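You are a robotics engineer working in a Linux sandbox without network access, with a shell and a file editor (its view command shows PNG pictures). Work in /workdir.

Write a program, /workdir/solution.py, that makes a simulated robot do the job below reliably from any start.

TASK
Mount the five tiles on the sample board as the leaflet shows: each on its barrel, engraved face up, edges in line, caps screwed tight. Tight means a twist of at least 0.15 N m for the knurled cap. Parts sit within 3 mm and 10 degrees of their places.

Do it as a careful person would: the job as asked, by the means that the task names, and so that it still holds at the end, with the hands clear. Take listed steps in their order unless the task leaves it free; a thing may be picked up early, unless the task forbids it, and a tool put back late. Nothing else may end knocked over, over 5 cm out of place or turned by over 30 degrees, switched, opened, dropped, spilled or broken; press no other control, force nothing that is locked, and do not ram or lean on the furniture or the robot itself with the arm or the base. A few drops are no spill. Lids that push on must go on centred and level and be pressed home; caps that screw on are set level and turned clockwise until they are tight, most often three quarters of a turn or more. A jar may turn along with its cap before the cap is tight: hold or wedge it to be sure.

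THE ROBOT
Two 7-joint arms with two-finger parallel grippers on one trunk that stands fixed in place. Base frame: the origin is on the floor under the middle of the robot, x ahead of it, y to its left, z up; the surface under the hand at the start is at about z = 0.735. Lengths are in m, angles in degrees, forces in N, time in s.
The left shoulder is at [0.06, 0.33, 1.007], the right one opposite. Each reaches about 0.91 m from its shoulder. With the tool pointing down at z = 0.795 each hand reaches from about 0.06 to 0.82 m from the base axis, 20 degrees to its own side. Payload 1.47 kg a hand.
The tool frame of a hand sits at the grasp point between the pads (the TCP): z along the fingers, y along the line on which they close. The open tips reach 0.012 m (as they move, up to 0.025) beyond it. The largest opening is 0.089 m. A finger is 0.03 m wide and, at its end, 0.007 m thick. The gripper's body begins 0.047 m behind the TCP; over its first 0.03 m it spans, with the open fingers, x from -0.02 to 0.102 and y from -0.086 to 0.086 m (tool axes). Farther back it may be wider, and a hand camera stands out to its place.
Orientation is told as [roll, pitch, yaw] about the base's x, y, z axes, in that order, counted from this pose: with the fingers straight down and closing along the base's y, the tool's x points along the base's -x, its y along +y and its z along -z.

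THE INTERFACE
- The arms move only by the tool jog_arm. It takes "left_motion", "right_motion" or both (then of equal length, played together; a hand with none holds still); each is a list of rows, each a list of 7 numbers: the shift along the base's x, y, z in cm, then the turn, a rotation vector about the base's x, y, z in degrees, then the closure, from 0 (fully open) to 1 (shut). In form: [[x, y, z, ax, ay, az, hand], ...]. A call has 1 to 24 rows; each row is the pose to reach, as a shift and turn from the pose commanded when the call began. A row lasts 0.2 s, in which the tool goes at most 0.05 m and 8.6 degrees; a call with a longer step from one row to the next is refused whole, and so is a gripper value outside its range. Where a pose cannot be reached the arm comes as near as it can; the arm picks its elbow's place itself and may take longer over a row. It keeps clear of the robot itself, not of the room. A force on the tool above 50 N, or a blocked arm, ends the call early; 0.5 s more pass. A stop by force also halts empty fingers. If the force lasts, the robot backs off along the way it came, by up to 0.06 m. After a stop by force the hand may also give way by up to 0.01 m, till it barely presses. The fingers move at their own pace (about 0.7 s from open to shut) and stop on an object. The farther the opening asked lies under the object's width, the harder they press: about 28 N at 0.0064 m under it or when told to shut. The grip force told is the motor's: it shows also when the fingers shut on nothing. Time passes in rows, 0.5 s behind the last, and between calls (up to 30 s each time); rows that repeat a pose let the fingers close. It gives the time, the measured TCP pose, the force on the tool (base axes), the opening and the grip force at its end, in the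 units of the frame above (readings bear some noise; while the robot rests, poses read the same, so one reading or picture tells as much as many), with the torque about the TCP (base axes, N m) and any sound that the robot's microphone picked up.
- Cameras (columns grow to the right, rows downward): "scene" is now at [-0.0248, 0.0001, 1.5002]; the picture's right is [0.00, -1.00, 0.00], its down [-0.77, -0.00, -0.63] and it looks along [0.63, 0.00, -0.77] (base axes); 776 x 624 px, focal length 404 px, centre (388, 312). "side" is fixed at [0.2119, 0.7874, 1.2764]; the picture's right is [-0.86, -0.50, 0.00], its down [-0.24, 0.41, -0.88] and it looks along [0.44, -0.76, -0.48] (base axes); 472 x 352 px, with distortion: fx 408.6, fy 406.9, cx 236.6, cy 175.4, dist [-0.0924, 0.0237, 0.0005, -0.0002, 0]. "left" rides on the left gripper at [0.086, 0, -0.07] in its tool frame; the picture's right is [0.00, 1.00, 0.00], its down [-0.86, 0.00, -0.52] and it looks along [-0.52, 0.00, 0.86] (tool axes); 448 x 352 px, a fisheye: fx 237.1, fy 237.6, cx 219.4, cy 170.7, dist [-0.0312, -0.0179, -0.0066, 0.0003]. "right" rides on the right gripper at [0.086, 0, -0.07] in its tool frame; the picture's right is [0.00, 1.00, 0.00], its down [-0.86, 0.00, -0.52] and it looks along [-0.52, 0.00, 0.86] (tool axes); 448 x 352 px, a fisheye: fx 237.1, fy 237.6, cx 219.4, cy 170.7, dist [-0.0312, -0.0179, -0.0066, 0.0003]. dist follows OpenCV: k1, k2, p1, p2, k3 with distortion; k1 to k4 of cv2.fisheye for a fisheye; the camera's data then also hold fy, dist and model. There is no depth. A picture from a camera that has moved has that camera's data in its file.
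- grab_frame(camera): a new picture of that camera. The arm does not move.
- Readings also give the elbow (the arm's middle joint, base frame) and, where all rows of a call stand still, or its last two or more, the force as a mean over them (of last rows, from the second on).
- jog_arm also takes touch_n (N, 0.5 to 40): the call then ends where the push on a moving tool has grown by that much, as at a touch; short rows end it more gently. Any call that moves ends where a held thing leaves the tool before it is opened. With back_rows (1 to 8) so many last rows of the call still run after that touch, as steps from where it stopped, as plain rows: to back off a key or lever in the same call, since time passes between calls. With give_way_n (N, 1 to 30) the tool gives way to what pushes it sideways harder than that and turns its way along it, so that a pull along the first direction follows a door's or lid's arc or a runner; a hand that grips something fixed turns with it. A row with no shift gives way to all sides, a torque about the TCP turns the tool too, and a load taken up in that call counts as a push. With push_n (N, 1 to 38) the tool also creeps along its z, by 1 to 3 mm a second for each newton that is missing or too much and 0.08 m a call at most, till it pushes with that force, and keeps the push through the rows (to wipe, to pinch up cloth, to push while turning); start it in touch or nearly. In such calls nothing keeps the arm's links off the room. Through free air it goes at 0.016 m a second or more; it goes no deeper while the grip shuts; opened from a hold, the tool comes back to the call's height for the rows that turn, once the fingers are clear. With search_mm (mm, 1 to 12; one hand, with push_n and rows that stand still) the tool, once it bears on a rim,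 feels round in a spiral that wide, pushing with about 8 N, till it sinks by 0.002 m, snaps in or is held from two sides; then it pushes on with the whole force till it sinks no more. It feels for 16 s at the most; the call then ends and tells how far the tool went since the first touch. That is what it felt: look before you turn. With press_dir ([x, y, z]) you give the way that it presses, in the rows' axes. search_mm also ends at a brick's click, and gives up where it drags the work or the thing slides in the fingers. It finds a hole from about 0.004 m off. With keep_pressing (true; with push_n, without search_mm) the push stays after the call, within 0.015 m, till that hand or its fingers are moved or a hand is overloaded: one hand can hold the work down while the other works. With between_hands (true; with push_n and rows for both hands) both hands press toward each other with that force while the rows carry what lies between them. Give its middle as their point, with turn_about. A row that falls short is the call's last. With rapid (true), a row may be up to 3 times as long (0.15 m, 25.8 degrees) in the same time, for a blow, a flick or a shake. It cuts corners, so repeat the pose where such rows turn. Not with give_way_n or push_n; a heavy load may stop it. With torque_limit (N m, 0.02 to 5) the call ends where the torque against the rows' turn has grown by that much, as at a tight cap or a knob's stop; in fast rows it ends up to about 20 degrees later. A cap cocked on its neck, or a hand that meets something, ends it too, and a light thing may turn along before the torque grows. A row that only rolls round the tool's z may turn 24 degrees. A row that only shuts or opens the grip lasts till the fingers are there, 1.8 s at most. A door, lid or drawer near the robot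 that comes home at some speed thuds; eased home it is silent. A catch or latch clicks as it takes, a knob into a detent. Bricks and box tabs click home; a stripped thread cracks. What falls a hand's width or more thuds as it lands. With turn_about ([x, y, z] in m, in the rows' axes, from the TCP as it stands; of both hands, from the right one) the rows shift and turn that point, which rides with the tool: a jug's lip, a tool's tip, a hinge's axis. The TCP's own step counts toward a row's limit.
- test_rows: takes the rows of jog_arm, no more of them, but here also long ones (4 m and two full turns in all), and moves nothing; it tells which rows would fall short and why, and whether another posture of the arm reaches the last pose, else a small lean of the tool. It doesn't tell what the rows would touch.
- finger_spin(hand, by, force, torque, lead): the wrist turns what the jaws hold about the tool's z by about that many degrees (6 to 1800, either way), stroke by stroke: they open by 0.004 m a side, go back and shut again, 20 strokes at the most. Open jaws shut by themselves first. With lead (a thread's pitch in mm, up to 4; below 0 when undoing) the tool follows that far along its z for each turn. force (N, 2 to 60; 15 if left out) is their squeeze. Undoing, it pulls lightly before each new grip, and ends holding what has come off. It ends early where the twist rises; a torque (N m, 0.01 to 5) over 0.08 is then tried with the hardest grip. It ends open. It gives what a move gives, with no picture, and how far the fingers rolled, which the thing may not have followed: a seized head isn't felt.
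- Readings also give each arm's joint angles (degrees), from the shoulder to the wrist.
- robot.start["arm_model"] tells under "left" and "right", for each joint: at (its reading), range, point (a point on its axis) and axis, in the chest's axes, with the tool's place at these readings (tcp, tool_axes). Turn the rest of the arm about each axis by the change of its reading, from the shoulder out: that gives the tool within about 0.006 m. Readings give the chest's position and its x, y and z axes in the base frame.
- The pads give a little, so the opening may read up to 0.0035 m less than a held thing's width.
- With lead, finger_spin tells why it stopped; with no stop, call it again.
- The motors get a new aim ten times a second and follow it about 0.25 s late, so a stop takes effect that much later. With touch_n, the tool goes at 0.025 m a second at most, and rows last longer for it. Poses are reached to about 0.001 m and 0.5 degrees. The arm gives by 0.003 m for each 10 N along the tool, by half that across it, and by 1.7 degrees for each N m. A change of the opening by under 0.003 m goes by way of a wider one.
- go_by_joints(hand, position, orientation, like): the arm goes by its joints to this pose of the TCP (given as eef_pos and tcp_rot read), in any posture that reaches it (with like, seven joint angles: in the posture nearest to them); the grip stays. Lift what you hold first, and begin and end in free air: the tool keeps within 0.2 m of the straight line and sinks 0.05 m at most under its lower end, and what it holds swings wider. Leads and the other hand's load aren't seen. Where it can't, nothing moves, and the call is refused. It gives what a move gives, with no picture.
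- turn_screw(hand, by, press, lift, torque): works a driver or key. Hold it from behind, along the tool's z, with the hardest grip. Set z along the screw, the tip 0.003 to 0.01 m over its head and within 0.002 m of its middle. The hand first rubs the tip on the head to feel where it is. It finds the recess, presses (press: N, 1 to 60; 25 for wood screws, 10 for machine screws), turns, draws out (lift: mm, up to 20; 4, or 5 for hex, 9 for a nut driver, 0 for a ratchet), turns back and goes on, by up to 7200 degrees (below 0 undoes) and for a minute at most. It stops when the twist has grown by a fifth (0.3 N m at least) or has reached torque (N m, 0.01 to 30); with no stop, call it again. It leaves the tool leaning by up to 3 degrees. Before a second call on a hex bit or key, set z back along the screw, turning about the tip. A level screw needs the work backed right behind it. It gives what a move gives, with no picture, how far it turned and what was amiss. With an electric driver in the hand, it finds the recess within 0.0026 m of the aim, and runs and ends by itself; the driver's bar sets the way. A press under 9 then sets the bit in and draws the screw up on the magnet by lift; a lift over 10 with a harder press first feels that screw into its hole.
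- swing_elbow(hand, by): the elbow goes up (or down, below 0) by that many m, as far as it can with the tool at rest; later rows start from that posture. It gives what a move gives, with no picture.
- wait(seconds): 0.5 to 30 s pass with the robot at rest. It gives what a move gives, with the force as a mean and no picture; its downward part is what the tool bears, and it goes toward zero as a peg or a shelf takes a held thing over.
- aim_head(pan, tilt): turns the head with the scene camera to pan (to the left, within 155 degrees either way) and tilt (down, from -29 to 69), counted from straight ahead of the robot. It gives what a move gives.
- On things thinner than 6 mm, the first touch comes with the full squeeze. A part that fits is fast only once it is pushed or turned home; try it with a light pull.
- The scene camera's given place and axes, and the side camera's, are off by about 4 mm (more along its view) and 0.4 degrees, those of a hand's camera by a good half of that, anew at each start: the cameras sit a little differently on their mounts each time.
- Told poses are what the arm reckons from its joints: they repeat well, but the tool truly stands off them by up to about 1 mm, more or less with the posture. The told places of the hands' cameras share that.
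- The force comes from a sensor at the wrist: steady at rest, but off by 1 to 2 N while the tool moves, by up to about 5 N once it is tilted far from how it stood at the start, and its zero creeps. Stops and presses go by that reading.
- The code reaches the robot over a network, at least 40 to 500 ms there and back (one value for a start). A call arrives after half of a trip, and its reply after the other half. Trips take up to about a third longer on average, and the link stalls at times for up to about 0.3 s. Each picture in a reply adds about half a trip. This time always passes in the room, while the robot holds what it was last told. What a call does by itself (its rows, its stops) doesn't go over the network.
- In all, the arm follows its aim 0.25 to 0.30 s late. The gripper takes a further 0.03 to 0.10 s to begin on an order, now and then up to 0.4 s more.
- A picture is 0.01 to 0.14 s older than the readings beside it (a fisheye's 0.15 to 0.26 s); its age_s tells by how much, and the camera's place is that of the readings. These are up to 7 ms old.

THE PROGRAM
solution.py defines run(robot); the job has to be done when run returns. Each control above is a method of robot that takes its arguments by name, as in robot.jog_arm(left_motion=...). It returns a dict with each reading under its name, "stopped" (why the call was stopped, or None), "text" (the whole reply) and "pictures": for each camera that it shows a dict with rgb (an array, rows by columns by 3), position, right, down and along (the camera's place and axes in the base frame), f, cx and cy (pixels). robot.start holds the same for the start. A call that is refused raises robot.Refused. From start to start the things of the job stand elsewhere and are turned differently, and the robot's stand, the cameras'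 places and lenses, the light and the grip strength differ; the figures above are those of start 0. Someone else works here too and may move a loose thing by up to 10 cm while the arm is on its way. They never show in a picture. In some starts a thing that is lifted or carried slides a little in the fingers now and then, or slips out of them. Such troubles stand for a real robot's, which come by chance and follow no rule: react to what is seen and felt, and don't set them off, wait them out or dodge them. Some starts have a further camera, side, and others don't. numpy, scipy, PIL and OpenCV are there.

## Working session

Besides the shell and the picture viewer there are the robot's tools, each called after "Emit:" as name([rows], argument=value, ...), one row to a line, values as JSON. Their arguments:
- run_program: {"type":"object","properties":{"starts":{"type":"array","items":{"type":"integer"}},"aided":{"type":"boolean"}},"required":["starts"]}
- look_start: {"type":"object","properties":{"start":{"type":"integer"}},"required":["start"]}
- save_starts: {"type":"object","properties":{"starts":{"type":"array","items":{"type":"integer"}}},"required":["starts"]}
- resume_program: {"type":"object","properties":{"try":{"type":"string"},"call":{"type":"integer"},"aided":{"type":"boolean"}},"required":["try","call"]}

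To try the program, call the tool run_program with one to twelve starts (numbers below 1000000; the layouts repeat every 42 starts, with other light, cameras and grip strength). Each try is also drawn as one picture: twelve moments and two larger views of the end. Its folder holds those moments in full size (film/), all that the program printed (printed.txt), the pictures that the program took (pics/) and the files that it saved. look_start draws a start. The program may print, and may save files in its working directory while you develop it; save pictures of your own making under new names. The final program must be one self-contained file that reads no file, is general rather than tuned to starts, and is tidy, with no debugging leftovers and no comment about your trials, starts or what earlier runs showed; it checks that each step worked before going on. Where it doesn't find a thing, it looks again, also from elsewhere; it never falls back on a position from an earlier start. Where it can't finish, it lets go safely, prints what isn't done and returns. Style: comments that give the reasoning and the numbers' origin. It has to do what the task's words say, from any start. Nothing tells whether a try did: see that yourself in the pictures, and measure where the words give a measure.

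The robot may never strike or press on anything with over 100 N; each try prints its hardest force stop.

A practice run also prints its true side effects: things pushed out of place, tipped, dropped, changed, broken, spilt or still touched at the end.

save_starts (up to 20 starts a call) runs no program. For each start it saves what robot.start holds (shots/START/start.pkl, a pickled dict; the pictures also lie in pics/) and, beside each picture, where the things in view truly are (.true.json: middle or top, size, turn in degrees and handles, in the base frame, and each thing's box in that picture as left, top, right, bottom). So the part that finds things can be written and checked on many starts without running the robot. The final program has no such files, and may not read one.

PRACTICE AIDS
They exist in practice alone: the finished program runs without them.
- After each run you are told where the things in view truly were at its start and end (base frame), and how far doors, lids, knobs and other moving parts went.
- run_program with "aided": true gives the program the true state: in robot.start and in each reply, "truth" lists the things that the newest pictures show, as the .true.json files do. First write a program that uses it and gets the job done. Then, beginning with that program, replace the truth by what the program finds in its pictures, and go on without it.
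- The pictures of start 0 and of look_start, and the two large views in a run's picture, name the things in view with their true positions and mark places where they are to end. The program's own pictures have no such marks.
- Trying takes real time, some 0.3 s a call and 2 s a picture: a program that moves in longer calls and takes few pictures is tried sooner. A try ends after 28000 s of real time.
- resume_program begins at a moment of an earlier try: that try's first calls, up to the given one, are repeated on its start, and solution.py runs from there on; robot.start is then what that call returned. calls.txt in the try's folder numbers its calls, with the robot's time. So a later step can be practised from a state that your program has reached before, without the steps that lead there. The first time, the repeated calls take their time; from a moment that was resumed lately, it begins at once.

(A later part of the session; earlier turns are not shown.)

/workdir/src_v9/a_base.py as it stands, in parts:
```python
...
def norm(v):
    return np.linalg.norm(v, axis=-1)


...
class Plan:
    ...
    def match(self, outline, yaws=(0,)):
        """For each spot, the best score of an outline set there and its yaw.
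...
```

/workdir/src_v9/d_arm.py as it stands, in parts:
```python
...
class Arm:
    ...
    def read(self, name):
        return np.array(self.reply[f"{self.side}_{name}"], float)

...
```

Emit:
run_program(starts=[40,41,275,277,279,281,283,285,287,289,290,291])

```text
start 40: the program ran to its end; ended at 1338 s after 860 calls; force stops 0; side effects: none; picture: runs/030_start40/film.png
truly, at the start (base frame, m): grey sample board middle [0.655, 0.038, 0.763], turned 87.0 degrees; short barrel middle [0.499, -0.009, 0.742], turned -148.0 degrees; white tile middle [0.83, 0.398, 0.739], turned 75.0 degrees; tall barrel middle [0.584, 0.335, 0.749], turned 0.0 degrees; red tile middle [0.598, 0.541, 0.739], turned 115.0 degrees; short barrel middle [0.835, -0.467, 0.742], turned -132.0 degrees; beige tile middle [0.684, -0.247, 0.739], turned -74.0 degrees; tall barrel middle [0.509, -0.131, 0.749], turned -139.0 degrees; teal tile middle [0.72, 0.335, 0.739], turned -136.0 degrees; short barrel middle [0.517, -0.323, 0.742], turned -38.0 degrees; black tile middle [0.864, -0.242, 0.739], turned -58.0 degrees; knurled cap middle [0.633, 0.307, 0.742], turned 165.0 degrees; knurled cap middle [0.509, 0.227, 0.742], turned 130.0 degrees; knurled cap middle [0.59, -0.213, 0.742], turned 37.0 degrees; knurled cap middle [0.672, -0.336, 0.742], turned 39.0 degrees; knurled cap middle [0.723, -0.359, 0.742], turned -47.0 degrees
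truly, at the end (base frame, m): grey sample board middle [0.654, 0.04, 0.763], turned 87.0 degrees; short barrel middle [0.657, -0.085, 0.756], turned 172.0 degrees; white tile middle [0.656, -0.084, 0.767], turned 27.0 degrees; tall barrel middle [0.631, 0.103, 0.763], turned -4.0 degrees; red tile middle [0.624, -0.021, 0.781], turned 87.0 degrees; short barrel middle [0.67, 0.163, 0.756], turned -54.0 degrees; beige tile middle [0.664, 0.039, 0.767], turned -33.0 degrees; tall barrel middle [0.624, -0.021, 0.763], turned -97.0 degrees; teal tile middle [0.631, 0.103, 0.781], turned -154.0 degrees; short barrel middle [0.663, 0.039, 0.756], turned -43.0 degrees; black tile middle [0.67, 0.162, 0.767], turned -33.0 degrees; knurled cap middle [0.631, 0.103, 0.792], turned 135.0 degrees; knurled cap middle [0.624, -0.021, 0.792], turned 71.0 degrees; knurled cap middle [0.656, -0.085, 0.778], turned -5.0 degrees; knurled cap middle [0.663, 0.039, 0.778], turned 12.0 degrees; knurled cap middle [0.67, 0.163, 0.778], turned -4.0 degrees
Setback: the black tile lies out of reach
Setback: the cap has slipped out of the fingers
All done.

start 41: the program ran to its end; ended at 998 s after 639 calls; force stops 0; side effects: none; picture: runs/030_start41/film.png
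truly, at the start (base frame, m): grey sample board middle [0.484, 0.05, 0.763], turned 99.0 degrees; short barrel middle [0.685, 0.195, 0.742], turned -117.0 degrees; white tile middle [0.444, 0.3, 0.739], turned -125.0 degrees; tall barrel middle [0.382, 0.497, 0.749], turned -99.0 degrees; red tile middle [0.571, 0.273, 0.739], turned 175.0 degrees; short barrel middle [0.445, -0.198, 0.742], turned 65.0 degrees; beige tile middle [0.649, -0.165, 0.739], turned -22.0 degrees; tall barrel middle [0.501, -0.219, 0.749], turned 94.0 degrees; teal tile middle [0.664, -0.033, 0.739], turned 133.0 degrees; short barrel middle [0.358, -0.118, 0.742], turned 159.0 degrees; black tile middle [0.707, -0.387, 0.739], turned -111.0 degrees; knurled cap middle [0.596, 0.49, 0.742], turned 21.0 degrees; knurled cap middle [0.374, 0.342, 0.742], turned 137.0 degrees; knurled cap middle [0.547, -0.361, 0.742], turned -151.0 degrees; knurled cap middle [0.431, -0.395, 0.742], turned -85.0 degrees; knurled cap middle [0.344, -0.045, 0.742], turned 70.0 degrees
truly, at the end (base frame, m): grey sample board middle [0.482, 0.047, 0.763], turned 99.0 degrees; short barrel middle [0.491, 0.049, 0.756], turned -97.0 degrees; white tile middle [0.51, -0.074, 0.767], turned -142.0 degrees; tall barrel middle [0.446, 0.105, 0.763], turned -118.0 degrees; red tile middle [0.465, -0.018, 0.781], turned 159.0 degrees; short barrel middle [0.51, -0.074, 0.756], turned 128.0 degrees; beige tile middle [0.491, 0.049, 0.767], turned -22.0 degrees; tall barrel middle [0.465, -0.017, 0.763], turned 89.0 degrees; teal tile middle [0.446, 0.105, 0.781], turned 158.0 degrees; short barrel middle [0.473, 0.171, 0.756], turned 139.0 degrees; black tile middle [0.472, 0.171, 0.767], turned -82.0 degrees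; knurled cap middle [0.473, 0.171, 0.778], turned -11.0 degrees; knurled cap middle [0.491, 0.049, 0.778], turned 59.0 degrees; knurled cap middle [0.465, -0.018, 0.792], turned -168.0 degrees; knurled cap middle [0.446, 0.105, 0.792], turned -93.0 degrees; knurled cap middle [0.51, -0.074, 0.778], turned 103.0 degrees
Setback: the fingers did not close on the short barrel
All done.

start 275: the program ran to its end; ended at 963 s after 612 calls; force stops 0; side effects: none; picture: runs/030_start275/film.png
truly, at the start (base frame, m): grey sample board middle [0.538, 0.096, 0.763], turned -172.0 degrees; short barrel middle [0.391, 0.414, 0.742], turned -27.0 degrees; white tile middle [0.468, 0.399, 0.739], turned 67.0 degrees; tall barrel middle [0.69, 0.37, 0.749], turned 71.0 degrees; red tile middle [0.585, 0.434, 0.739], turned -62.0 degrees; short barrel middle [0.574, -0.237, 0.742], turned -58.0 degrees; beige tile middle [0.463, -0.372, 0.739], turned -56.0 degrees; tall barrel middle [0.436, -0.128, 0.749], turned 117.0 degrees; teal tile middle [0.396, 0.552, 0.739], turned -42.0 degrees; short barrel middle [0.433, -0.034, 0.742], turned 143.0 degrees; black tile middle [0.609, -0.078, 0.739], turned -8.0 degrees; knurled cap middle [0.528, 0.277, 0.742], turned 93.0 degrees; knurled cap middle [0.663, 0.558, 0.742], turned -78.0 degrees; knurled cap middle [0.691, -0.092, 0.742], turned 44.0 degrees; knurled cap middle [0.413, -0.188, 0.742], turned -8.0 degrees; knurled cap middle [0.48, -0.039, 0.742], turned -120.0 degrees
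truly, at the end (base frame, m): grey sample board middle [0.535, 0.095, 0.763], turned -172.0 degrees; short barrel middle [0.534, 0.103, 0.756], turned -123.0 degrees; white tile middle [0.656, 0.122, 0.767], turned 9.0 degrees; tall barrel middle [0.478, 0.059, 0.763], turned -14.0 degrees; red tile middle [0.6, 0.077, 0.781], turned -112.0 degrees; short barrel middle [0.411, 0.086, 0.756], turned 30.0 degrees; beige tile middle [0.534, 0.104, 0.767], turned 8.0 degrees; tall barrel middle [0.6, 0.077, 0.763], turned -173.0 degrees; teal tile middle [0.477, 0.06, 0.781], turned -112.0 degrees; short barrel middle [0.656, 0.122, 0.756], turned 107.0 degrees; black tile middle [0.411, 0.085, 0.767], turned 8.0 degrees; knurled cap middle [0.656, 0.122, 0.778], turned 169.0 degrees; knurled cap middle [0.6, 0.077, 0.792], turned 143.0 degrees; knurled cap middle [0.477, 0.059, 0.792], turned 105.0 degrees; knurled cap middle [0.411, 0.086, 0.778], turned -64.0 degrees; knurled cap middle [0.534, 0.104, 0.778], turned 173.0 degrees
All done.

start 277: the program ran to its end; ended at 1298 s after 803 calls; force stops 0; side effects: none; picture: runs/030_start277/film.png
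truly, at the start (base frame, m): grey sample board middle [0.649, 0.145, 0.763], turned -164.0 degrees; short barrel middle [0.609, 0.538, 0.742], turned -15.0 degrees; white tile middle [0.737, 0.703, 0.739], turned -107.0 degrees; tall barrel middle [0.569, 0.371, 0.749], turned -59.0 degrees; red tile middle [0.727, 0.456, 0.739], turned 96.0 degrees; short barrel middle [0.573, -0.121, 0.742], turned 56.0 degrees; beige tile middle [0.66, -0.162, 0.739], turned 29.0 degrees; tall barrel middle [0.796, -0.135, 0.749], turned 109.0 degrees; teal tile middle [0.528, 0.581, 0.739], turned 81.0 degrees; short barrel middle [0.523, -0.167, 0.742], turned -114.0 degrees; black tile middle [0.89, -0.237, 0.739], turned 170.0 degrees; knurled cap middle [0.734, 0.316, 0.742], turned -132.0 degrees; knurled cap middle [0.521, 0.326, 0.742], turned 54.0 degrees; knurled cap middle [0.803, -0.241, 0.742], turned 22.0 degrees; knurled cap middle [0.485, -0.029, 0.742], turned 57.0 degrees; knurled cap middle [0.546, -0.281, 0.742], turned -141.0 degrees
truly, at the end (base frame, m): grey sample board middle [0.648, 0.146, 0.763], turned -164.0 degrees; short barrel middle [0.526, 0.119, 0.756], turned -110.0 degrees; white tile middle [0.764, 0.189, 0.767], turned -164.0 degrees; tall barrel middle [0.715, 0.138, 0.763], turned -137.0 degrees; red tile middle [0.715, 0.137, 0.781], turned 18.0 degrees; short barrel middle [0.764, 0.189, 0.756], turned 55.0 degrees; beige tile middle [0.645, 0.154, 0.767], turned 16.0 degrees; tall barrel middle [0.596, 0.103, 0.763], turned -159.0 degrees; teal tile middle [0.596, 0.102, 0.781], turned 18.0 degrees; short barrel middle [0.645, 0.154, 0.756], turned -141.0 degrees; black tile middle [0.526, 0.119, 0.767], turned -104.0 degrees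; knurled cap middle [0.764, 0.189, 0.778], turned -105.0 degrees; knurled cap middle [0.645, 0.154, 0.778], turned -46.0 degrees; knurled cap middle [0.596, 0.102, 0.792], turned 95.0 degrees; knurled cap middle [0.526, 0.119, 0.778], turned 2.0 degrees; knurled cap middle [0.715, 0.137, 0.792], turned 173.0 degrees
All done.

start 279: the program ran to its end; ended at 1242 s after 673 calls; force stops 0; side effects: none; picture: runs/030_start279/film.png
truly, at the start (base frame, m): grey sample board middle [0.605, 0.12, 0.763], turned 54.0 degrees; short barrel middle [0.696, 0.34, 0.742], turned -56.0 degrees; white tile middle [0.687, 0.507, 0.739], turned 149.0 degrees; tall barrel middle [0.536, 0.493, 0.749], turned -104.0 degrees; red tile middle [0.542, 0.385, 0.739], turned -103.0 degrees; short barrel middle [0.612, -0.238, 0.742], turned -118.0 degrees; beige tile middle [0.757, -0.4, 0.739], turned -147.0 degrees; tall barrel middle [0.602, -0.096, 0.749], turned -76.0 degrees; teal tile middle [0.57, 0.615, 0.739], turned -1.0 degrees; short barrel middle [0.529, -0.365, 0.742], turned 28.0 degrees; black tile middle [0.459, -0.228, 0.739], turned 119.0 degrees; knurled cap middle [0.47, 0.338, 0.742], turned -14.0 degrees; knurled cap middle [0.854, 0.333, 0.742], turned -150.0 degrees; knurled cap middle [0.416, -0.024, 0.742], turned 108.0 degrees; knurled cap middle [0.561, -0.177, 0.742], turned 69.0 degrees; knurled cap middle [0.612, -0.183, 0.742], turned -68.0 degrees
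truly, at the end (base frame, m): grey sample board middle [0.604, 0.121, 0.763], turned 53.0 degrees; short barrel middle [0.536, 0.016, 0.756], turned -94.0 degrees; white tile middle [0.537, 0.017, 0.767], turned 113.0 degrees; tall barrel middle [0.619, 0.187, 0.763], turned -160.0 degrees; red tile middle [0.545, 0.088, 0.781], turned -127.0 degrees; short barrel middle [0.611, 0.116, 0.756], turned -165.0 degrees; beige tile middle [0.611, 0.116, 0.767], turned -127.0 degrees; tall barrel middle [0.545, 0.088, 0.763], turned -75.0 degrees; teal tile middle [0.619, 0.187, 0.781], turned -66.0 degrees; short barrel middle [0.685, 0.215, 0.756], turned 53.0 degrees; black tile middle [0.685, 0.215, 0.767], turned 173.0 degrees; knurled cap middle [0.611, 0.116, 0.778], turned -77.0 degrees; knurled cap middle [0.685, 0.215, 0.778], turned 147.0 degrees; knurled cap middle [0.537, 0.016, 0.778], turned 90.0 degrees; knurled cap middle [0.545, 0.088, 0.792], turned -77.0 degrees; knurled cap middle [0.619, 0.187, 0.792], turned -85.0 degrees
Setback: the hand does not fit over the stud
Setback: the hand does not fit over the stud
All done.

start 281: the program ran to its end; ended at 3536 s after 1955 calls; force stops 0; side effects: hex cap on the floor; picture: runs/030_start281/film.png
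truly, at the start (base frame, m): grey sample board middle [0.597, 0.108, 0.763], turned -90.0 degrees; short barrel middle [0.468, 0.141, 0.742], turned -10.0 degrees; white tile middle [0.512, 0.453, 0.739], turned 18.0 degrees; tall barrel middle [0.509, 0.587, 0.749], turned 105.0 degrees; red tile middle [0.708, 0.404, 0.739], turned -139.0 degrees; short barrel middle [0.429, -0.127, 0.742], turned 114.0 degrees; beige tile middle [0.456, -0.018, 0.739], turned -42.0 degrees; tall barrel middle [0.509, -0.245, 0.749], turned 105.0 degrees; teal tile middle [0.749, 0.183, 0.739], turned -101.0 degrees; short barrel middle [0.591, -0.309, 0.742], turned -136.0 degrees; black tile middle [0.574, -0.15, 0.739], turned 19.0 degrees; knurled cap middle [0.784, 0.328, 0.742], turned -42.0 degrees; knurled cap middle [0.605, 0.394, 0.742], turned -68.0 degrees; knurled cap middle [0.802, -0.259, 0.742], turned 44.0 degrees; knurled cap middle [0.651, -0.113, 0.742], turned -105.0 degrees; knurled cap middle [0.54, -0.292, 0.742], turned 64.0 degrees
truly, at the end (base frame, m): grey sample board middle [0.594, 0.107, 0.763], turned -90.0 degrees; short barrel middle [0.584, 0.231, 0.756], turned 16.0 degrees; white tile middle [0.584, 0.232, 0.767], turned -30.0 degrees; tall barrel middle [0.621, 0.046, 0.763], turned 77.0 degrees; red tile middle [0.621, 0.169, 0.781], turned -150.0 degrees; short barrel middle [0.585, 0.107, 0.756], turned 165.0 degrees; beige tile middle [0.585, 0.107, 0.767], turned -30.0 degrees; tall barrel middle [0.62, 0.169, 0.763], turned 162.0 degrees; teal tile middle [0.621, 0.045, 0.781], turned -90.0 degrees; short barrel middle [0.586, -0.017, 0.756], turned -137.0 degrees; black tile middle [0.585, -0.017, 0.767], turned 29.0 degrees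; knurled cap middle [1.087, 1.131, 0.011], turned -144.0 degrees; knurled cap middle [0.584, 0.231, 0.778], turned -100.0 degrees; knurled cap middle [0.62, 0.169, 0.792], turned -9.0 degrees; knurled cap middle [0.585, 0.107, 0.778], turned -151.0 degrees; knurled cap middle [0.585, -0.017, 0.778], turned 30.0 degrees
Setback: the teal tile has slipped out of the fingers
Setback: the fingers did not close on the teal tile
Setback: the cap has slipped out of the fingers
Setback: the cap has slipped out of the fingers
Setback: the back tiles were taken off in search of a cap
Setback: the fingers did not close on the cap
Giving up: no cap is to be found
Not done: cap for the teal tile

start 283: the program ran to its end; ended at 1092 s after 667 calls; force stops 0; side effects: none; picture: runs/030_start283/film.png
truly, at the start (base frame, m): grey sample board middle [0.594, 0.018, 0.763], turned 21.0 degrees; short barrel middle [0.533, 0.285, 0.742], turned 19.0 degrees; white tile middle [0.752, 0.297, 0.739], turned -10.0 degrees; tall barrel middle [0.595, 0.204, 0.749], turned 27.0 degrees; red tile middle [0.747, 0.408, 0.739], turned -120.0 degrees; short barrel middle [0.515, -0.416, 0.742], turned -149.0 degrees; beige tile middle [0.651, -0.19, 0.739], turned -155.0 degrees; tall barrel middle [0.736, -0.151, 0.749], turned -16.0 degrees; teal tile middle [0.682, 0.54, 0.739], turned -89.0 degrees; short barrel middle [0.877, -0.235, 0.742], turned 118.0 degrees; black tile middle [0.414, -0.355, 0.739], turned -138.0 degrees; knurled cap middle [0.607, 0.451, 0.742], turned -63.0 degrees; knurled cap middle [0.467, 0.221, 0.742], turned 52.0 degrees; knurled cap middle [0.514, -0.261, 0.742], turned -33.0 degrees; knurled cap middle [0.526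, -0.182, 0.742], turned 141.0 degrees; knurled cap middle [0.777, -0.347, 0.742], turned 13.0 degrees
truly, at the end (base frame, m): grey sample board middle [0.594, 0.018, 0.763], turned 21.0 degrees; short barrel middle [0.482, -0.035, 0.756], turned -50.0 degrees; white tile middle [0.482, -0.035, 0.767], turned -39.0 degrees; tall barrel middle [0.527, 0.02, 0.763], turned -29.0 degrees; red tile middle [0.526, 0.021, 0.781], turned -158.0 degrees; short barrel middle [0.597, 0.01, 0.756], turned -26.0 degrees; beige tile middle [0.597, 0.01, 0.767], turned -99.0 degrees; tall barrel middle [0.642, 0.066, 0.763], turned 81.0 degrees; teal tile middle [0.642, 0.066, 0.781], turned -159.0 degrees; short barrel middle [0.713, 0.054, 0.756], turned 103.0 degrees; black tile middle [0.713, 0.054, 0.767], turned -99.0 degrees; knurled cap middle [0.713, 0.054, 0.778], turned -171.0 degrees; knurled cap middle [0.597, 0.01, 0.778], turned -24.0 degrees; knurled cap middle [0.527, 0.021, 0.792], turned 41.0 degrees; knurled cap middle [0.482, -0.035, 0.778], turned 93.0 degrees; knurled cap middle [0.642, 0.066, 0.792], turned 97.0 degrees
Setback: the fingers did not close on the short barrel
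All done.

start 285: the program ran to its end; ended at 1214 s after 736 calls; force stops 0; side effects: none; picture: runs/030_start285/film.png
truly, at the start (base frame, m): grey sample board middle [0.558, 0.109, 0.763], turned -94.0 degrees; short barrel middle [0.469, 0.425, 0.742], turned 23.0 degrees; white tile middle [0.424, 0.627, 0.739], turned -162.0 degrees; tall barrel middle [0.438, 0.366, 0.749], turned -154.0 degrees; red tile middle [0.622, 0.537, 0.739], turned 4.0 degrees; short barrel middle [0.709, -0.076, 0.742], turned 129.0 degrees; beige tile middle [0.7, 0.113, 0.739], turned 52.0 degrees; tall barrel middle [0.496, -0.369, 0.749], turned -34.0 degrees; teal tile middle [0.393, 0.286, 0.739], turned -67.0 degrees; short barrel middle [0.378, -0.006, 0.742], turned -73.0 degrees; black tile middle [0.443, -0.128, 0.739], turned -158.0 degrees; knurled cap middle [0.55, 0.455, 0.742], turned -97.0 degrees; knurled cap middle [0.682, 0.359, 0.742], turned -10.0 degrees; knurled cap middle [0.672, -0.188, 0.742], turned -124.0 degrees; knurled cap middle [0.449, 0.076, 0.742], turned 96.0 degrees; knurled cap middle [0.559, -0.299, 0.742], turned -31.0 degrees
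truly, at the end (base frame, m): grey sample board middle [0.557, 0.11, 0.763], turned -95.0 degrees; short barrel middle [0.558, 0.234, 0.756], turned 6.0 degrees; white tile middle [0.558, 0.234, 0.767], turned 145.0 degrees; tall barrel middle [0.588, 0.169, 0.763], turned -166.0 degrees; red tile middle [0.588, 0.169, 0.781], turned -37.0 degrees; short barrel middle [0.537, -0.013, 0.756], turned 102.0 degrees; beige tile middle [0.548, 0.11, 0.767], turned 85.0 degrees; tall barrel middle [0.578, 0.045, 0.763], turned -34.0 degrees; teal tile middle [0.578, 0.045, 0.781], turned -94.0 degrees; short barrel middle [0.548, 0.111, 0.756], turned -31.0 degrees; black tile middle [0.537, -0.013, 0.767], turned -155.0 degrees; knurled cap middle [0.537, -0.013, 0.778], turned -138.0 degrees; knurled cap middle [0.558, 0.234, 0.778], turned -79.0 degrees; knurled cap middle [0.589, 0.169, 0.792], turned -105.0 degrees; knurled cap middle [0.548, 0.11, 0.778], turned 97.0 degrees; knurled cap middle [0.578, 0.045, 0.792], turned -68.0 degrees
All done.

start 287: the program ran to its end; ended at 897 s after 634 calls; force stops 0; side effects: none; picture: runs/030_start287/film.png
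truly, at the start (base frame, m): grey sample board middle [0.614, 0.073, 0.763], turned -90.0 degrees; short barrel middle [0.635, 0.29, 0.742], turned 55.0 degrees; white tile middle [0.73, 0.277, 0.739], turned -85.0 degrees; tall barrel middle [0.49, 0.378, 0.749], turned -91.0 degrees; red tile middle [0.622, 0.446, 0.739], turned 154.0 degrees; short barrel middle [0.579, -0.159, 0.742], turned -72.0 degrees; beige tile middle [0.572, -0.416, 0.739], turned -54.0 degrees; tall barrel middle [0.488, 0.075, 0.749], turned -77.0 degrees; teal tile middle [0.472, 0.214, 0.739], turned 22.0 degrees; short barrel middle [0.637, -0.306, 0.742], turned 155.0 degrees; black tile middle [0.436, -0.266, 0.739], turned -85.0 degrees; knurled cap middle [0.448, 0.458, 0.742], turned -78.0 degrees; knurled cap middle [0.63, 0.514, 0.742], turned -70.0 degrees; knurled cap middle [0.508, -0.155, 0.742], turned 87.0 degrees; knurled cap middle [0.492, 0.02, 0.742], turned 19.0 degrees; knurled cap middle [0.419, 0.018, 0.742], turned -159.0 degrees
truly, at the end (base frame, m): grey sample board middle [0.609, 0.073, 0.763], turned -89.0 degrees; short barrel middle [0.599, 0.196, 0.756], turned 59.0 degrees; white tile middle [0.598, 0.197, 0.767], turned -89.0 degrees; tall barrel middle [0.637, 0.011, 0.763], turned -98.0 degrees; red tile middle [0.635, 0.135, 0.781], turned 90.0 degrees; short barrel middle [0.6, 0.072, 0.756], turned -89.0 degrees; beige tile middle [0.601, 0.073, 0.767], turned -29.0 degrees; tall barrel middle [0.635, 0.135, 0.763], turned -46.0 degrees; teal tile middle [0.637, 0.011, 0.781], turned 30.0 degrees; short barrel middle [0.602, -0.052, 0.756], turned 153.0 degrees; black tile middle [0.602, -0.052, 0.767], turned -90.0 degrees; knurled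 cap middle [0.635, 0.135, 0.792], turned -126.0 degrees; knurled cap middle [0.637, 0.011, 0.792], turned -112.0 degrees; knurled cap middle [0.602, -0.051, 0.778], turned 110.0 degrees; knurled cap middle [0.598, 0.197, 0.778], turned 26.0 degrees; knurled cap middle [0.6, 0.073, 0.778], turned -143.0 degrees
All done.

start 289: the program ran to its end; ended at 1191 s after 694 calls; force stops 0; side effects: none; picture: runs/030_start289/film.png
truly, at the start (base frame, m): grey sample board middle [0.557, 0.118, 0.763], turned -12.0 degrees; short barrel middle [0.556, 0.481, 0.742], turned 71.0 degrees; white tile middle [0.683, 0.462, 0.739], turned 96.0 degrees; tall barrel middle [0.702, 0.26, 0.749], turned 108.0 degrees; red tile middle [0.572, 0.586, 0.739], turned -137.0 degrees; short barrel middle [0.672, -0.054, 0.742], turned 83.0 degrees; beige tile middle [0.678, -0.164, 0.739], turned 175.0 degrees; tall barrel middle [0.59, -0.28, 0.749], turned 45.0 degrees; teal tile middle [0.483, 0.462, 0.739], turned 50.0 degrees; short barrel middle [0.584, -0.371, 0.742], turned 88.0 degrees; black tile middle [0.563, -0.206, 0.739], turned 142.0 degrees; knurled cap middle [0.43, 0.549, 0.742], turned 71.0 degrees; knurled cap middle [0.49, 0.302, 0.742], turned -123.0 degrees; knurled cap middle [0.416, -0.105, 0.742], turned -166.0 degrees; knurled cap middle [0.61, -0.017, 0.742], turned 150.0 degrees; knurled cap middle [0.418, -0.38, 0.742], turned -136.0 degrees
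truly, at the end (base frame, m): grey sample board middle [0.555, 0.119, 0.763], turned -13.0 degrees; short barrel middle [0.674, 0.083, 0.756], turned -49.0 degrees; white tile middle [0.432, 0.139, 0.767], turned -15.0 degrees; tall barrel middle [0.501, 0.159, 0.763], turned 8.0 degrees; red tile middle [0.501, 0.16, 0.781], turned 107.0 degrees; short barrel middle [0.432, 0.139, 0.756], turned 135.0 degrees; beige tile middle [0.554, 0.11, 0.767], turned -133.0 degrees; tall barrel middle [0.621, 0.132, 0.763], turned -1.0 degrees; teal tile middle [0.621, 0.131, 0.781], turned -13.0 degrees; short barrel middle [0.554, 0.111, 0.756], turned 169.0 degrees; black tile middle [0.674, 0.083, 0.767], turned 107.0 degrees; knurled cap middle [0.501, 0.159, 0.792], turned 95.0 degrees; knurled cap middle [0.432, 0.138, 0.778], turned -67.0 degrees; knurled cap middle [0.674, 0.083, 0.778], turned -64.0 degrees; knurled cap middle [0.553, 0.11, 0.778], turned -125.0 degrees; knurled cap middle [0.622, 0.132, 0.792], turned -9.0 degrees
All done.

start 290: the program ran to its end; ended at 1357 s after 742 calls; force stops 0; side effects: hex barrel on the floor; picture: runs/030_start290/film.png
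truly, at the start (base frame, m): grey sample board middle [0.61, 0.03, 0.763], turned -90.0 degrees; short barrel middle [0.571, 0.233, 0.742], turned -9.0 degrees; white tile middle [0.498, 0.318, 0.739], turned 46.0 degrees; tall barrel middle [0.62, 0.324, 0.749], turned 75.0 degrees; red tile middle [0.634, 0.497, 0.739], turned -80.0 degrees; short barrel middle [0.509, -0.154, 0.742], turned -123.0 degrees; beige tile middle [0.458, -0.405, 0.739], turned 7.0 degrees; tall barrel middle [0.421, -0.211, 0.749], turned 173.0 degrees; teal tile middle [0.734, 0.052, 0.739], turned -75.0 degrees; short barrel middle [0.688, -0.413, 0.742], turned 82.0 degrees; black tile middle [0.545, -0.295, 0.739], turned -21.0 degrees; knurled cap middle [0.486, 0.155, 0.742], turned -53.0 degrees; knurled cap middle [0.465, 0.416, 0.742], turned -110.0 degrees; knurled cap middle [0.437, -0.002, 0.742], turned -85.0 degrees; knurled cap middle [0.75, -0.157, 0.742], turned -78.0 degrees; knurled cap middle [0.466, -0.27, 0.742], turned 21.0 degrees
truly, at the end (base frame, m): grey sample board middle [0.61, 0.029, 0.763], turned -90.0 degrees; short barrel middle [0.601, -0.095, 0.756], turned -10.0 degrees; white tile middle [0.498, 0.318, 0.739], turned 46.0 degrees; tall barrel middle [0.637, 0.092, 0.763], turned 75.0 degrees; red tile middle [0.634, 0.497, 0.739], turned -80.0 degrees; short barrel middle [0.601, 0.154, 0.756], turned -115.0 degrees; beige tile middle [0.458, -0.405, 0.739], turned 7.0 degrees; tall barrel middle [0.912, 0.036, 0.012], turned 54.0 degrees; teal tile middle [0.734, 0.052, 0.739], turned -75.0 degrees; short barrel middle [0.601, 0.03, 0.756], turned 91.0 degrees; black tile middle [0.545, -0.295, 0.739], turned -21.0 degrees; knurled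 cap middle [0.486, 0.155, 0.742], turned -53.0 degrees; knurled cap middle [0.465, 0.416, 0.742], turned -110.0 degrees; knurled cap middle [0.437, -0.002, 0.742], turned -85.0 degrees; knurled cap middle [0.75, -0.157, 0.742], turned -78.0 degrees; knurled cap middle [0.466, -0.27, 0.742], turned 21.0 degrees
Setback: the short barrel has slipped out of the fingers
Setback: the short barrel has slipped out of the fingers
Setback: the tall barrel has slipped out of the fingers
Giving up: no tall barrel is to be found
Not done: tall barrel for the teal tile, white tile, beige tile, black tile, red tile, teal tile, cap for the white tile, cap for the beige tile, cap for the black tile, cap for the red tile, cap for the teal tile

start 291: the program ran to its end; ended at 980 s after 640 calls; force stops 0; side effects: none; picture: runs/030_start291/film.png
truly, at the start (base frame, m): grey sample board middle [0.517, -0.008, 0.763], turned -91.0 degrees; short barrel middle [0.428, 0.207, 0.742], turned -4.0 degrees; white tile middle [0.626, 0.22, 0.739], turned 14.0 degrees; tall barrel middle [0.331, -0.021, 0.749], turned 155.0 degrees; red tile middle [0.566, 0.41, 0.739], turned -37.0 degrees; short barrel middle [0.437, -0.265, 0.742], turned 77.0 degrees; beige tile middle [0.357, -0.123, 0.739], turned -153.0 degrees; tall barrel middle [0.557, -0.229, 0.749], turned -90.0 degrees; teal tile middle [0.338, 0.185, 0.739], turned 79.0 degrees; short barrel middle [0.653, -0.436, 0.742], turned -104.0 degrees; black tile middle [0.595, -0.326, 0.739], turned 96.0 degrees; knurled cap middle [0.391, 0.312, 0.742], turned -51.0 degrees; knurled cap middle [0.682, 0.304, 0.742], turned -20.0 degrees; knurled cap middle [0.369, -0.287, 0.742], turned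 77.0 degrees; knurled cap middle [0.511, -0.341, 0.742], turned 63.0 degrees; knurled cap middle [0.556, -0.494, 0.742], turned -30.0 degrees
truly, at the end (base frame, m): grey sample board middle [0.516, -0.01, 0.763], turned -92.0 degrees; short barrel middle [0.511, 0.114, 0.756], turned 13.0 degrees; white tile middle [0.511, 0.114, 0.767], turned -32.0 degrees; tall barrel middle [0.545, 0.051, 0.763], turned 104.0 degrees; red tile middle [0.545, 0.051, 0.781], turned -91.0 degrees; short barrel middle [0.507, -0.01, 0.756], turned 133.0 degrees; beige tile middle [0.507, -0.009, 0.767], turned -151.0 degrees; tall barrel middle [0.542, -0.072, 0.763], turned -157.0 degrees; teal tile middle [0.542, -0.072, 0.781], turned 89.0 degrees; short barrel middle [0.504, -0.134, 0.756], turned -95.0 degrees; black tile middle [0.504, -0.134, 0.767], turned 148.0 degrees; knurled cap middle [0.511, 0.114, 0.778], turned -75.0 degrees; knurled cap middle [0.504, -0.134, 0.778], turned 132.0 degrees; knurled cap middle [0.507, -0.01, 0.778], turned 110.0 degrees; knurled cap middle [0.545, 0.051, 0.792], turned 29.0 degrees; knurled cap middle [0.542, -0.073, 0.792], turned -40.0 degrees
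All done.
```

```bash
cd /workdir; head -c 1500 runs/030_start290/calls.txt; echo; ls runs/030_start290; grep -n -i -E 'leav|left the|slip' runs/030_start{290,281,40}/calls.txt | cut -c1-420
```

```text
1 1.0 s jog_arm
2 5.7 s go_by_joints
3 6.9 s jog_arm
4 11.7 s go_by_joints
5 12.1 s grab_frame
6 17.6 s jog_arm
7 18.0 s grab_frame
8 21.6 s jog_arm
9 21.9 s grab_frame
10 25.5 s jog_arm
11 25.9 s grab_frame
12 27.8 s jog_arm
13 30.9 s go_by_joints
14 35.3 s jog_arm
15 35.7 s grab_frame
16 39.3 s jog_arm
17 39.7 s grab_frame
18 43.3 s jog_arm
19 43.7 s grab_frame
20 47.2 s jog_arm
21 47.7 s grab_frame
22 49.6 s jog_arm
23 50.0 s grab_frame
24 52.2 s jog_arm
25 52.6 s grab_frame
26 54.4 s jog_arm
27 54.8 s grab_frame
28 56.5 s jog_arm
29 59.7 s jog_arm
30 61.2 s jog_arm
31 62.8 s jog_arm
32 63.9 s jog_arm
33 65.2 s jog_arm
34 66.8 s jog_arm
35 70.1 s go_by_joints
36 70.5 s grab_frame
37 75.7 s jog_arm
38 76.1 s grab_frame
39 79.7 s jog_arm
40 80.1 s grab_frame
41 83.7 s jog_arm
42 84.1 s grab_frame
43 88.4 s jog_arm
44 88.8 s grab_frame
45 90.8 s jog_arm
46 91.3 s grab_frame
47 93.0 s jog_arm
48 93.5 s grab_frame
49 96.5 s jog_arm
50 96.9 s grab_frame
51 99.0 s jog_arm
52 99.4 s grab_frame
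53 101.1 s jog_arm
54 101.5 s grab_frame
55 104.6 s jog_arm
56 107.5 s go_by_joints
57 111.7 s jog_arm
58 112.0 s grab_frame
59 114.0 s jog_arm
60 114.4 s grab_frame
61 116.2 s jog_arm
62 116.5 s grab_frame
63 121.6 s jog_arm
64 125.8 s jog_arm
65 127.2 s jog_arm
66 128.9 s jog_arm
67 130.4 s jog_arm
68 133.4 s jog_arm
69 134.7 s jog_arm
70 138.1 s jog_arm
71 139.4 s jog_arm
72 140.8 s jog_arm
73 142.5 s jog_arm
74 142.9 s grab_frame
75 144.9 s jog_arm
76 145.3 s grab_frame
77 147.0 s jog_ar
calls.txt
film
film.png
pics
printed.txt
solution.py
```

View /workdir/runs/030_start290/film.png

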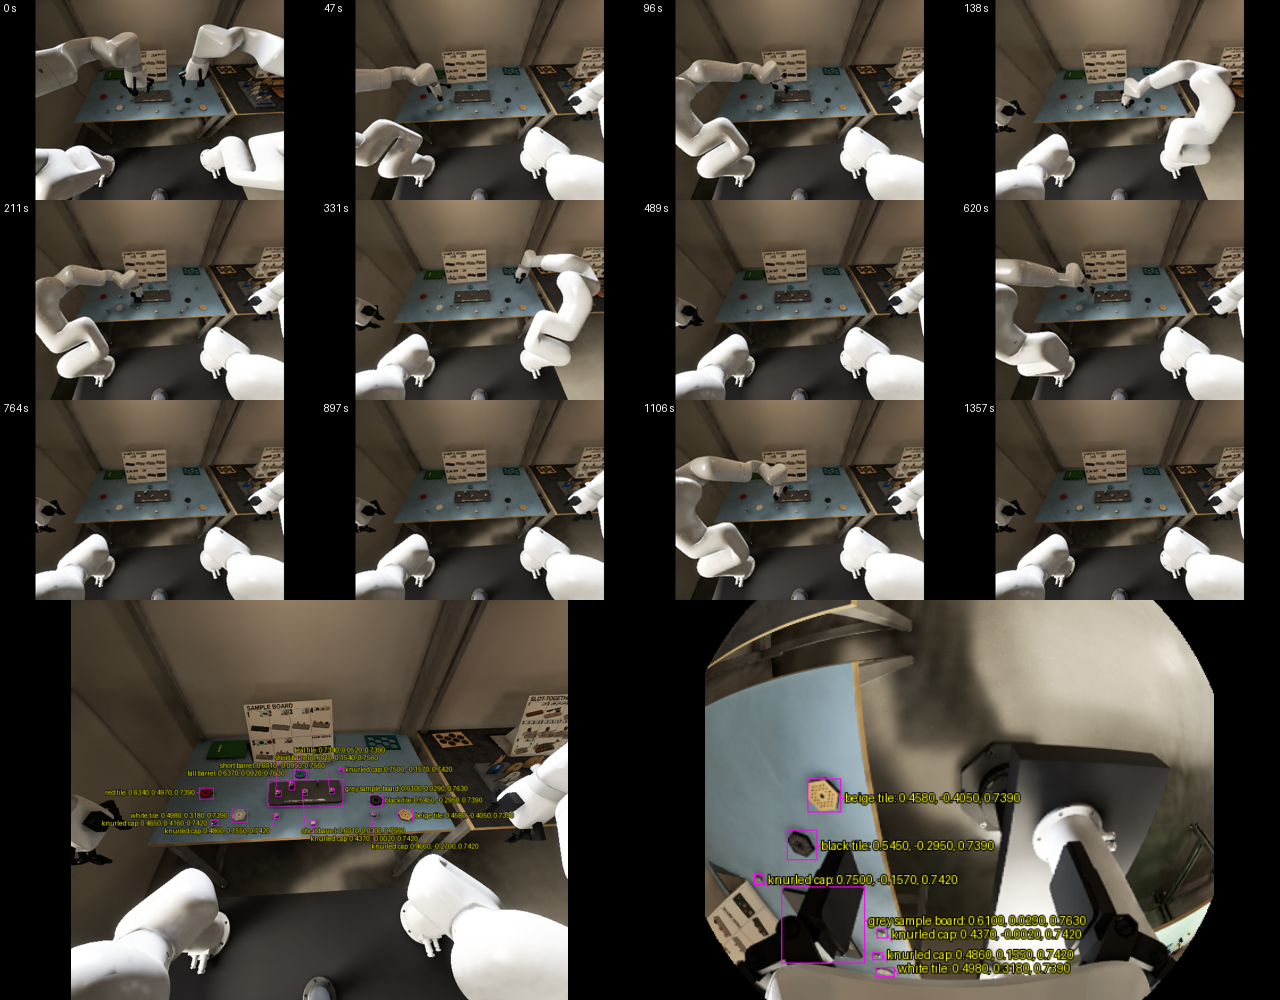

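```bash
cd /workdir; cat > dev/z2.py <<'EOF'
"""where slipped parts came to rest, against where the hand was"""
import glob,re,numpy as np
for f in sorted(glob.glob('/workdir/runs/0[12][0-9]_start*/printed.txt')):
    L=open(f).read().split('\n')
    for i,l in enumerate(L):
        m=re.match(r'([\d.]+) SETBACK the (.*) has slipped',l)
        if not m or any('DROPPED' in x for x in L[i-2:i]): continue
        J=[re.search(r'\. ([\d.]+) (\w) jog (\d+) (\{.*?\}) \[(.*?)\] h(\S+) l(\S+) w(\S+)',x) for x in L[max(i-6,0):i]]; J=[j for j in J if j]
        if len(J)<2: continue
        a,b=[np.array(j[5].split(),float) for j in J[-2:]]
        k=m[2].replace(' tile','')
        S=[re.search(r'(?:GRASP \w+|DRAG) %s \[(.*?)\]'%k,x) for x in L[i:i+900]]; S=[s for s in S if s]
        d=np.array(S[0][1].split(),float)[:2] if S else None
        print(f.split('/')[-2][:3],f.split('/')[-2][9:],m[1],k,'rows',J[-1][3],'dt %.1f'%(float(J[-1][1])-float(J[-2][1])),np.round(a,2),'->',np.round(b,3),'lean',J[-1][7],'w',J[-1][8],'found',d if d is None else (np.round(d,2),round(float(np.linalg.norm(d-b[:2])),2)))
EOF
python3 dev/z2.py | cut -c1-190; cat dev/dropexp.py | head -60
```

```text
022 133 457.9 tall barrel rows 4 dt 1.2 [0.67 0.59 0.84] -> [0.645 0.594 0.838] lean 3.3 w 0.0000 found None
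022 137 698.3 teal rows 2 dt 1.8 [0.47 0.54 0.76] -> [0.468 0.536 0.835] lean 0.2 w 0.0000 found (array([0.41, 0.55]), 0.06)
022 88 485.5 red rows 5 dt 2.2 [0.54 0.36 0.84] -> [0.525 0.184 0.836] lean -0.0 w 0.0000 found (array([0.53, 0.18]), 0.01)
022 88 542.7 red rows 4 dt 1.6 [0.53 0.28 0.84] -> [0.525 0.184 0.836] lean 0.1 w 0.0433 found (array([0.53, 0.18]), 0.01)
022 88 1268.2 cap rows 14 dt 2.7 [ 0.58 -0.45  0.84] -> [ 0.644 -0.182  0.855] lean -0.0 w 0.0000 found None
023 133 247.1 short barrel rows 9 dt 2.1 [ 0.45 -0.24  0.84] -> [ 0.484 -0.007  0.856] lean -0.3 w 0.0000 found None
023 137 1213.3 cap rows 14 dt 2.6 [0.41 0.21 0.84] -> [0.436 0.29  0.838] lean 32.4 w 0.0000 found (array([0.45, 0.27]), 0.02)
023 138 571.3 red rows 11 dt 2.7 [0.54 0.26 0.8 ] -> [0.543 0.26  0.771] lean 0.1 w 0.0347 found (array([0.54, 0.25]), 0.01)
023 141 52.7 short barrel rows 2 dt 1.0 [0.61 0.33 0.76] -> [0.613 0.335 0.836] lean 0.0 w 0.0028 found (array([0.64, 0.11]), 0.22)
023 141 238.3 short barrel rows 6 dt 2.0 [0.54 0.   0.84] -> [0.62  0.119 0.866] lean -0.0 w 0.0000 found (array([0.6 , 0.12]), 0.02)
023 141 607.0 beige rows 13 dt 2.8 [ 0.63 -0.44  0.84] -> [ 0.542 -0.032  0.835] lean -0.2 w 0.0000 found (array([ 0.48, -0.01]), 0.07)
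024 191 431.5 white rows 2 dt 2.3 [0.62 0.15 0.87] -> [0.661 0.124 0.818] lean 0.0 w 0.0000 found (array([0.69, 0.15]), 0.04)
024 191 652.0 red rows 2 dt 1.7 [0.58 0.44 0.76] -> [0.585 0.433 0.837] lean 0.1 w 0.0000 found None
024 191 855.5 teal rows 7 dt 2.5 [0.42 0.27 0.84] -> [0.446 0.094 0.865] lean -0.1 w 0.0000 found (array([0.47, 0.12]), 0.04)
024 191 911.2 teal rows 8 dt 2.2 [0.63 0.29 0.84] -> [0.496 0.146 0.858] lean 0.2 w 0.0000 found (array([0.5 , 0.17]), 0.03)
024 202 860.2 cap rows 8 dt 2.6 [ 0.35 -0.03  0.84] -> [0.48  0.005 0.865] lean -0.4 w 0.0000 found (array([0.64, 0.23]), 0.27)
025 180 228.9 tall barrel rows 12 dt 3.6 [0.46 0.38 0.84] -> [0.389 0.078 0.865] lean 0.0 w 0.0000 found (array([0.4 , 0.12]), 0.04)
025 180 320.4 white rows 15 dt 2.3 [0.41 0.55 0.84] -> [0.411 0.546 0.836] lean 12.3 w 0.0000 found None
025 180 587.4 red rows 12 dt 3.4 [0.42 0.56 0.84] -> [0.492 0.102 0.865] lean 0.1 w 0.0000 found (array([0.51, 0.12]), 0.02)
025 188 870.3 teal rows 11 dt 3.0 [ 0.52 -0.1   0.8 ] -> [ 0.527 -0.098  0.768] lean 0.1 w 0.0324 found None
025 191 452.9 beige rows 11 dt 2.7 [ 0.46 -0.37  0.84] -> [ 0.499 -0.009  0.86 ] lean -0.4 w 0.0000 found None
025 205 66.2 short barrel rows 8 dt 2.3 [ 0.67 -0.05  0.84] -> [0.414 0.09  0.865] lean 0.3 w 0.0000 found (array([0.4, 0.1]), 0.01)
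025 205 752.4 cap rows 12 dt 2.0 [0.49 0.3  0.84] -> [0.45  0.211 0.85 ] lean 0.3 w 0.0000 found (array([0.68, 0.08]), 0.26)
025 205 1015.7 white rows 12 dt 3.0 [0.48 0.28 0.84] -> [0.371 0.124 0.865] lean -0.0 w 0.0215 found (array([0.43, 0.14]), 0.06)
025 205 2233.6 tall barrel rows 7 dt 2.2 [ 0.47 -0.1   0.84] -> [0.428 0.135 0.865] lean -0.0 w 0.0540 found None
025 206 219.6 tall barrel rows 2 dt 1.9 [ 0.42 -0.21  0.76] -> [ 0.42  -0.211  0.836] lean 0.3 w 0.0000 found (array([ 0.47, -0.17]), 0.06)
025 206 283.1 tall barrel rows 5 dt 2.1 [ 0.52 -0.21  0.84] -> [ 0.586 -0.043  0.865] lean -0.2 w 0.0000 found (array([ 0.56, -0.12]), 0.08)
025 206 1902.1 cap rows 11 dt 2.1 [0.46 0.09 0.8 ] -> [0.465 0.095 0.778] lean 0.3 w 0.0000 found None
025 207 1925.9 red rows 7 dt 2.1 [0.38 0.24 0.84] -> [0.492 0.044 0.863] lean 0.5 w 0.0000 found (array([0.49, 0.06]), 0.02)
026 225 828.3 red rows 11 dt 3.3 [0.66 0.36 0.8 ] -> [0.663 0.364 0.772] lean 0.6 w 0.0352 found (array([0.71, 0.17]), 0.2)
026 227 477.2 white rows 10 dt 2.4 [0.46 0.01 0.84] -> [0.473 0.087 0.861] lean -0.1 w 0.0000 found (array([0.47, 0.05]), 0.04)
026 227 622.6 black rows 2 dt 2.0 [0.67 0.   0.76] -> [0.667 0.001 0.836] lean 0.1 w 0.0000 found None
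026 227 751.1 teal rows 2 dt 2.3 [0.48 0.65 0.76] -> [0.483 0.652 0.835] lean -0.1 w 0.0000 found (array([0.49, 0.34]), 0.31)
026 227 887.1 teal rows 2 dt 1.7 [0.43 0.33 0.86] -> [0.476 0.315 0.832] lean 0.1 w 0.0000 found (array([0.49, 0.34]), 0.03)
026 227 919.7 teal rows 2 dt 1.2 [0.49 0.34 0.78] -> [0.487 0.344 0.832] lean 0.1 w 0.0000 found None
026 232 648.0 teal rows 8 dt 1.7 [0.56 0.46 0.84] -> [0.574 0.291 0.851] lean -0.3 w 0.0000 found None
027 253 1036.2 cap rows 5 dt 2.7 [ 0.67 -0.23  0.84] -> [ 0.63  -0.071  0.836] lean -0.0 w 0.0000 found None
027 255 104.9 short barrel rows 7 dt 2.2 [ 0.37 -0.15  0.84] -> [0.445 0.089 0.863] lean 0.1 w 0.0000 found None
027 255 322.6 beige rows 12 dt 2.5 [ 0.53 -0.4   0.84] -> [ 0.478 -0.08   0.857] lean -0.0 w 0.0000 found (array([ 0.48, -0.14]), 0.06)
027 257 956.5 cap rows 2 dt 1.2 [0.78 0.11 0.77] -> [0.78  0.114 0.836] lean 24.2 w 0.0052 found (array([0.59, 0.25]), 0.24)
027 257 3747.2 cap rows 9 dt 2.4 [0.61 0.23 0.84] -> [0.583 0.373 0.843] lean -11.5 w 0.0000 found (array([0.59, 0.37]), 0.01)
027 258 322.8 beige rows 12 dt 3.0 [ 0.74 -0.29  0.84] -> [0.5   0.117 0.864] lean 0.0 w 0.0000 found (array([0.53, 0.11]), 0.03)
027 258 373.1 beige rows 12 dt 1.3 [0.53 0.11 0.84] -> [0.533 0.199 0.837] lean 0.1 w 0.0000 found (array([0.52, 0.18]), 0.02)
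027 258 404.6 beige rows 2 dt 1.9 [0.52 0.18 0.77] -> [0.516 0.181 0.836] lean 0.3 w 0.0000 found (array([0.5 , 0.18]), 0.01)
027 259 156.3 tall barrel rows 5 dt 2.0 [ 0.68 -0.25  0.84] -> [ 0.585 -0.13   0.836] lean 0.1 w 0.0000 found (array([ 0.65, -0.23]), 0.12)
027 263 309.2 black rows 2 dt 1.6 [ 0.5  -0.02  0.87] -> [0.543 0.009 0.818] lean -0.1 w 0.0000 found (array([ 0.56, -0.03]), 0.04)
028 310 186.4 short barrel rows 2 dt 1.3 [ 0.56 -0.12  0.76] -> [ 0.558 -0.116  0.837] lean 0.2 w 0.0000 found (array([0.7 , 0.25]), 0.39)
028 311 301.3 white rows 11 dt 2.8 [0.5  0.48 0.84] -> [0.471 0.176 0.863] lean -0.3 w 0.0000 found (array([0.49, 0.22]), 0.05)
028 317 126.9 short barrel rows 14 dt 4.0 [0.39 0.41 0.84] -> [0.514 0.143 0.865] lean -0.1 w 0.0000 found None
029 354 244.4 white rows 2 dt 1.8 [0.56 0.22 0.86] -> [0.6   0.206 0.818] lean 0.0 w 0.0000 found (array([0.59, 0.17]), 0.03)
029 354 361.8 beige rows 4 dt 2.0 [ 0.75 -0.15  0.84] -> [ 0.72  -0.236  0.835] lean -0.0 w 0.0000 found None
029 354 528.0 teal rows 6 dt 2.0 [0.45 0.16 0.84] -> [0.593 0.043 0.865] lean -0.5 w 0.0000 found (array([0.64, 0.02]), 0.05)
029 354 1329.7 cap rows 5 dt 2.4 [0.46 0.14 0.84] -> [0.588 0.149 0.864] lean 0.1 w 0.0000 found (array([0.55, 0.15]), 0.04)
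029 356 348.6 beige rows 12 dt 2.3 [ 0.49 -0.48  0.84] -> [ 0.552 -0.194  0.852] lean -0.2 w 0.0000 found None
029 356 476.0 black rows 2 dt 1.8 [ 0.61 -0.24  0.76] -> [ 0.606 -0.236  0.837] lean 0.1 w 0.0000 found None
029 356 769.6 cap rows 2 dt 1.1 [0.8  0.13 0.77] -> [0.796 0.131 0.837] lean 18.0 w 0.0016 found None

def note(arm,*a): _T[0]=arm.reply['time']
def run(robot):
    robot=Spy(robot); job=Job(robot)
    rng=np.random.default_rng(int(abs(robot.start['left_eef_pos'][0])*1e4+robot.start['pictures']['scene']['rgb'][::50,::50].sum()))
    job.take_stock(True); dropped=[]
    for kind,stud in STEPS[:13]:
        try:
            support=kind not in TILES+('cap',) or any(s==stud and (k in TILES if kind=='cap' else True) for k,s in job.done)
            if support and kind!='cap' and rng.random()<(0.65 if kind not in TILES else 0.4):
                job.mount(kind,stud); continue
            arm,lean=job.fetch(kind,stud)
            bearing=arm.bearing(job.stud(stud)); heading=bearing+job.mounting_swing(arm,kind,stud,lean)
            goal=at_height(job.stud(stud)-0.03*direction(heading)*rng.random(),AIM-0.03*rng.random())
            start=arm.aim; t=min(rng.random()*1.3,1); part=arm.held; arm.held=None
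            n=int(max(norm(goal-start)/0.045,3))+1
            if t<1:
                k=int(t*n); rows=[[*(100*(goal-start)*(i+1)/n).tolist(),0,0,0,1.0 if i<k else 1-(WIDTH[kind]+0.02)/WIDEST] for i in range(n)]
                arm.reply=robot.jog_arm(**{arm.side+'_motion':rows}); arm.aim=arm.position
            else:
                arm.go(goal,heading,lean); arm.grip(WIDTH[kind]+0.02)
            arm.set_opening(0); arm.rise(0.88); robot.wait(seconds=3)
            robot.grab_frame(camera='scene')
            known=[p.xy for p in job.parts]+[job.stud(s) for k,s in job.done if k==kind]+dropped
            name={'cap':'knurled cap'}.get(kind,kind+' tile' if kind in TILES else kind)
            c=[x for x in _TR[0] if x['name']==name and (kind in TILES or all(norm(np.array(x['centre'][:2])-k)>0.012 for k in known))]
            where=start+(goal-start)*t
            c=min(c,key=lambda x:norm(np.array(x['centre'][:2])-where[:2]),default=None)
            print('DROPPED',kind,'t %.2f'%t,'at',np.round(where,3),'onboard %.3f'%board_distance(where[:2],job.board),'->',c and (c['centre'],c['tilt'],c['foot_top_z'],'dist %.3f'%norm(np.array(c['centre'][:2])-where[:2]),'board %.3f'%board_distance(np.array(c['centre'][:2]),job.board)))
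            if not c or c['centre'][2]<0.73: continue
            xy=np.array(c['centre'][:2]); dropped.append(xy); job.parts.append(Part('stray',xy)); job.parts[-1].sure=True
            arm=job.nearest_arm(xy); job.use(arm); arm.rise(); arm.set_opening(0); b=arm.bearing(xy)
            for swing,z,back in ((70,0.87,0.0),(0,0.86,0.05),(-70,0.85,0.05)):
                spot=xy-back*direction(b+swing); l=job.lean_for(arm,'cap',spot,swing)
                if l is None: continue
                arm.go(at_height(spot,z),b+swing,l,rest=1); arm.view()
                rec('stray',kind=kind,truth=c,fix=arm.camera_fix,board=job.board,done=list(job.done),tcp=arm.position,axes=arm.axes,width=arm.width,n=len(dropped))
        except Setback as why:
            print('setback',why)
            try: job.recover()
            except Setback as why: print('setback2',why)
    for arm in job.arms: arm.park()
    robot.grab_frame(camera='scene'); rec('final',board=job.board,done=list(job.done))
    finish()
HEIGHT['stray']=0.03; WIDTH['stray']=0.03
```

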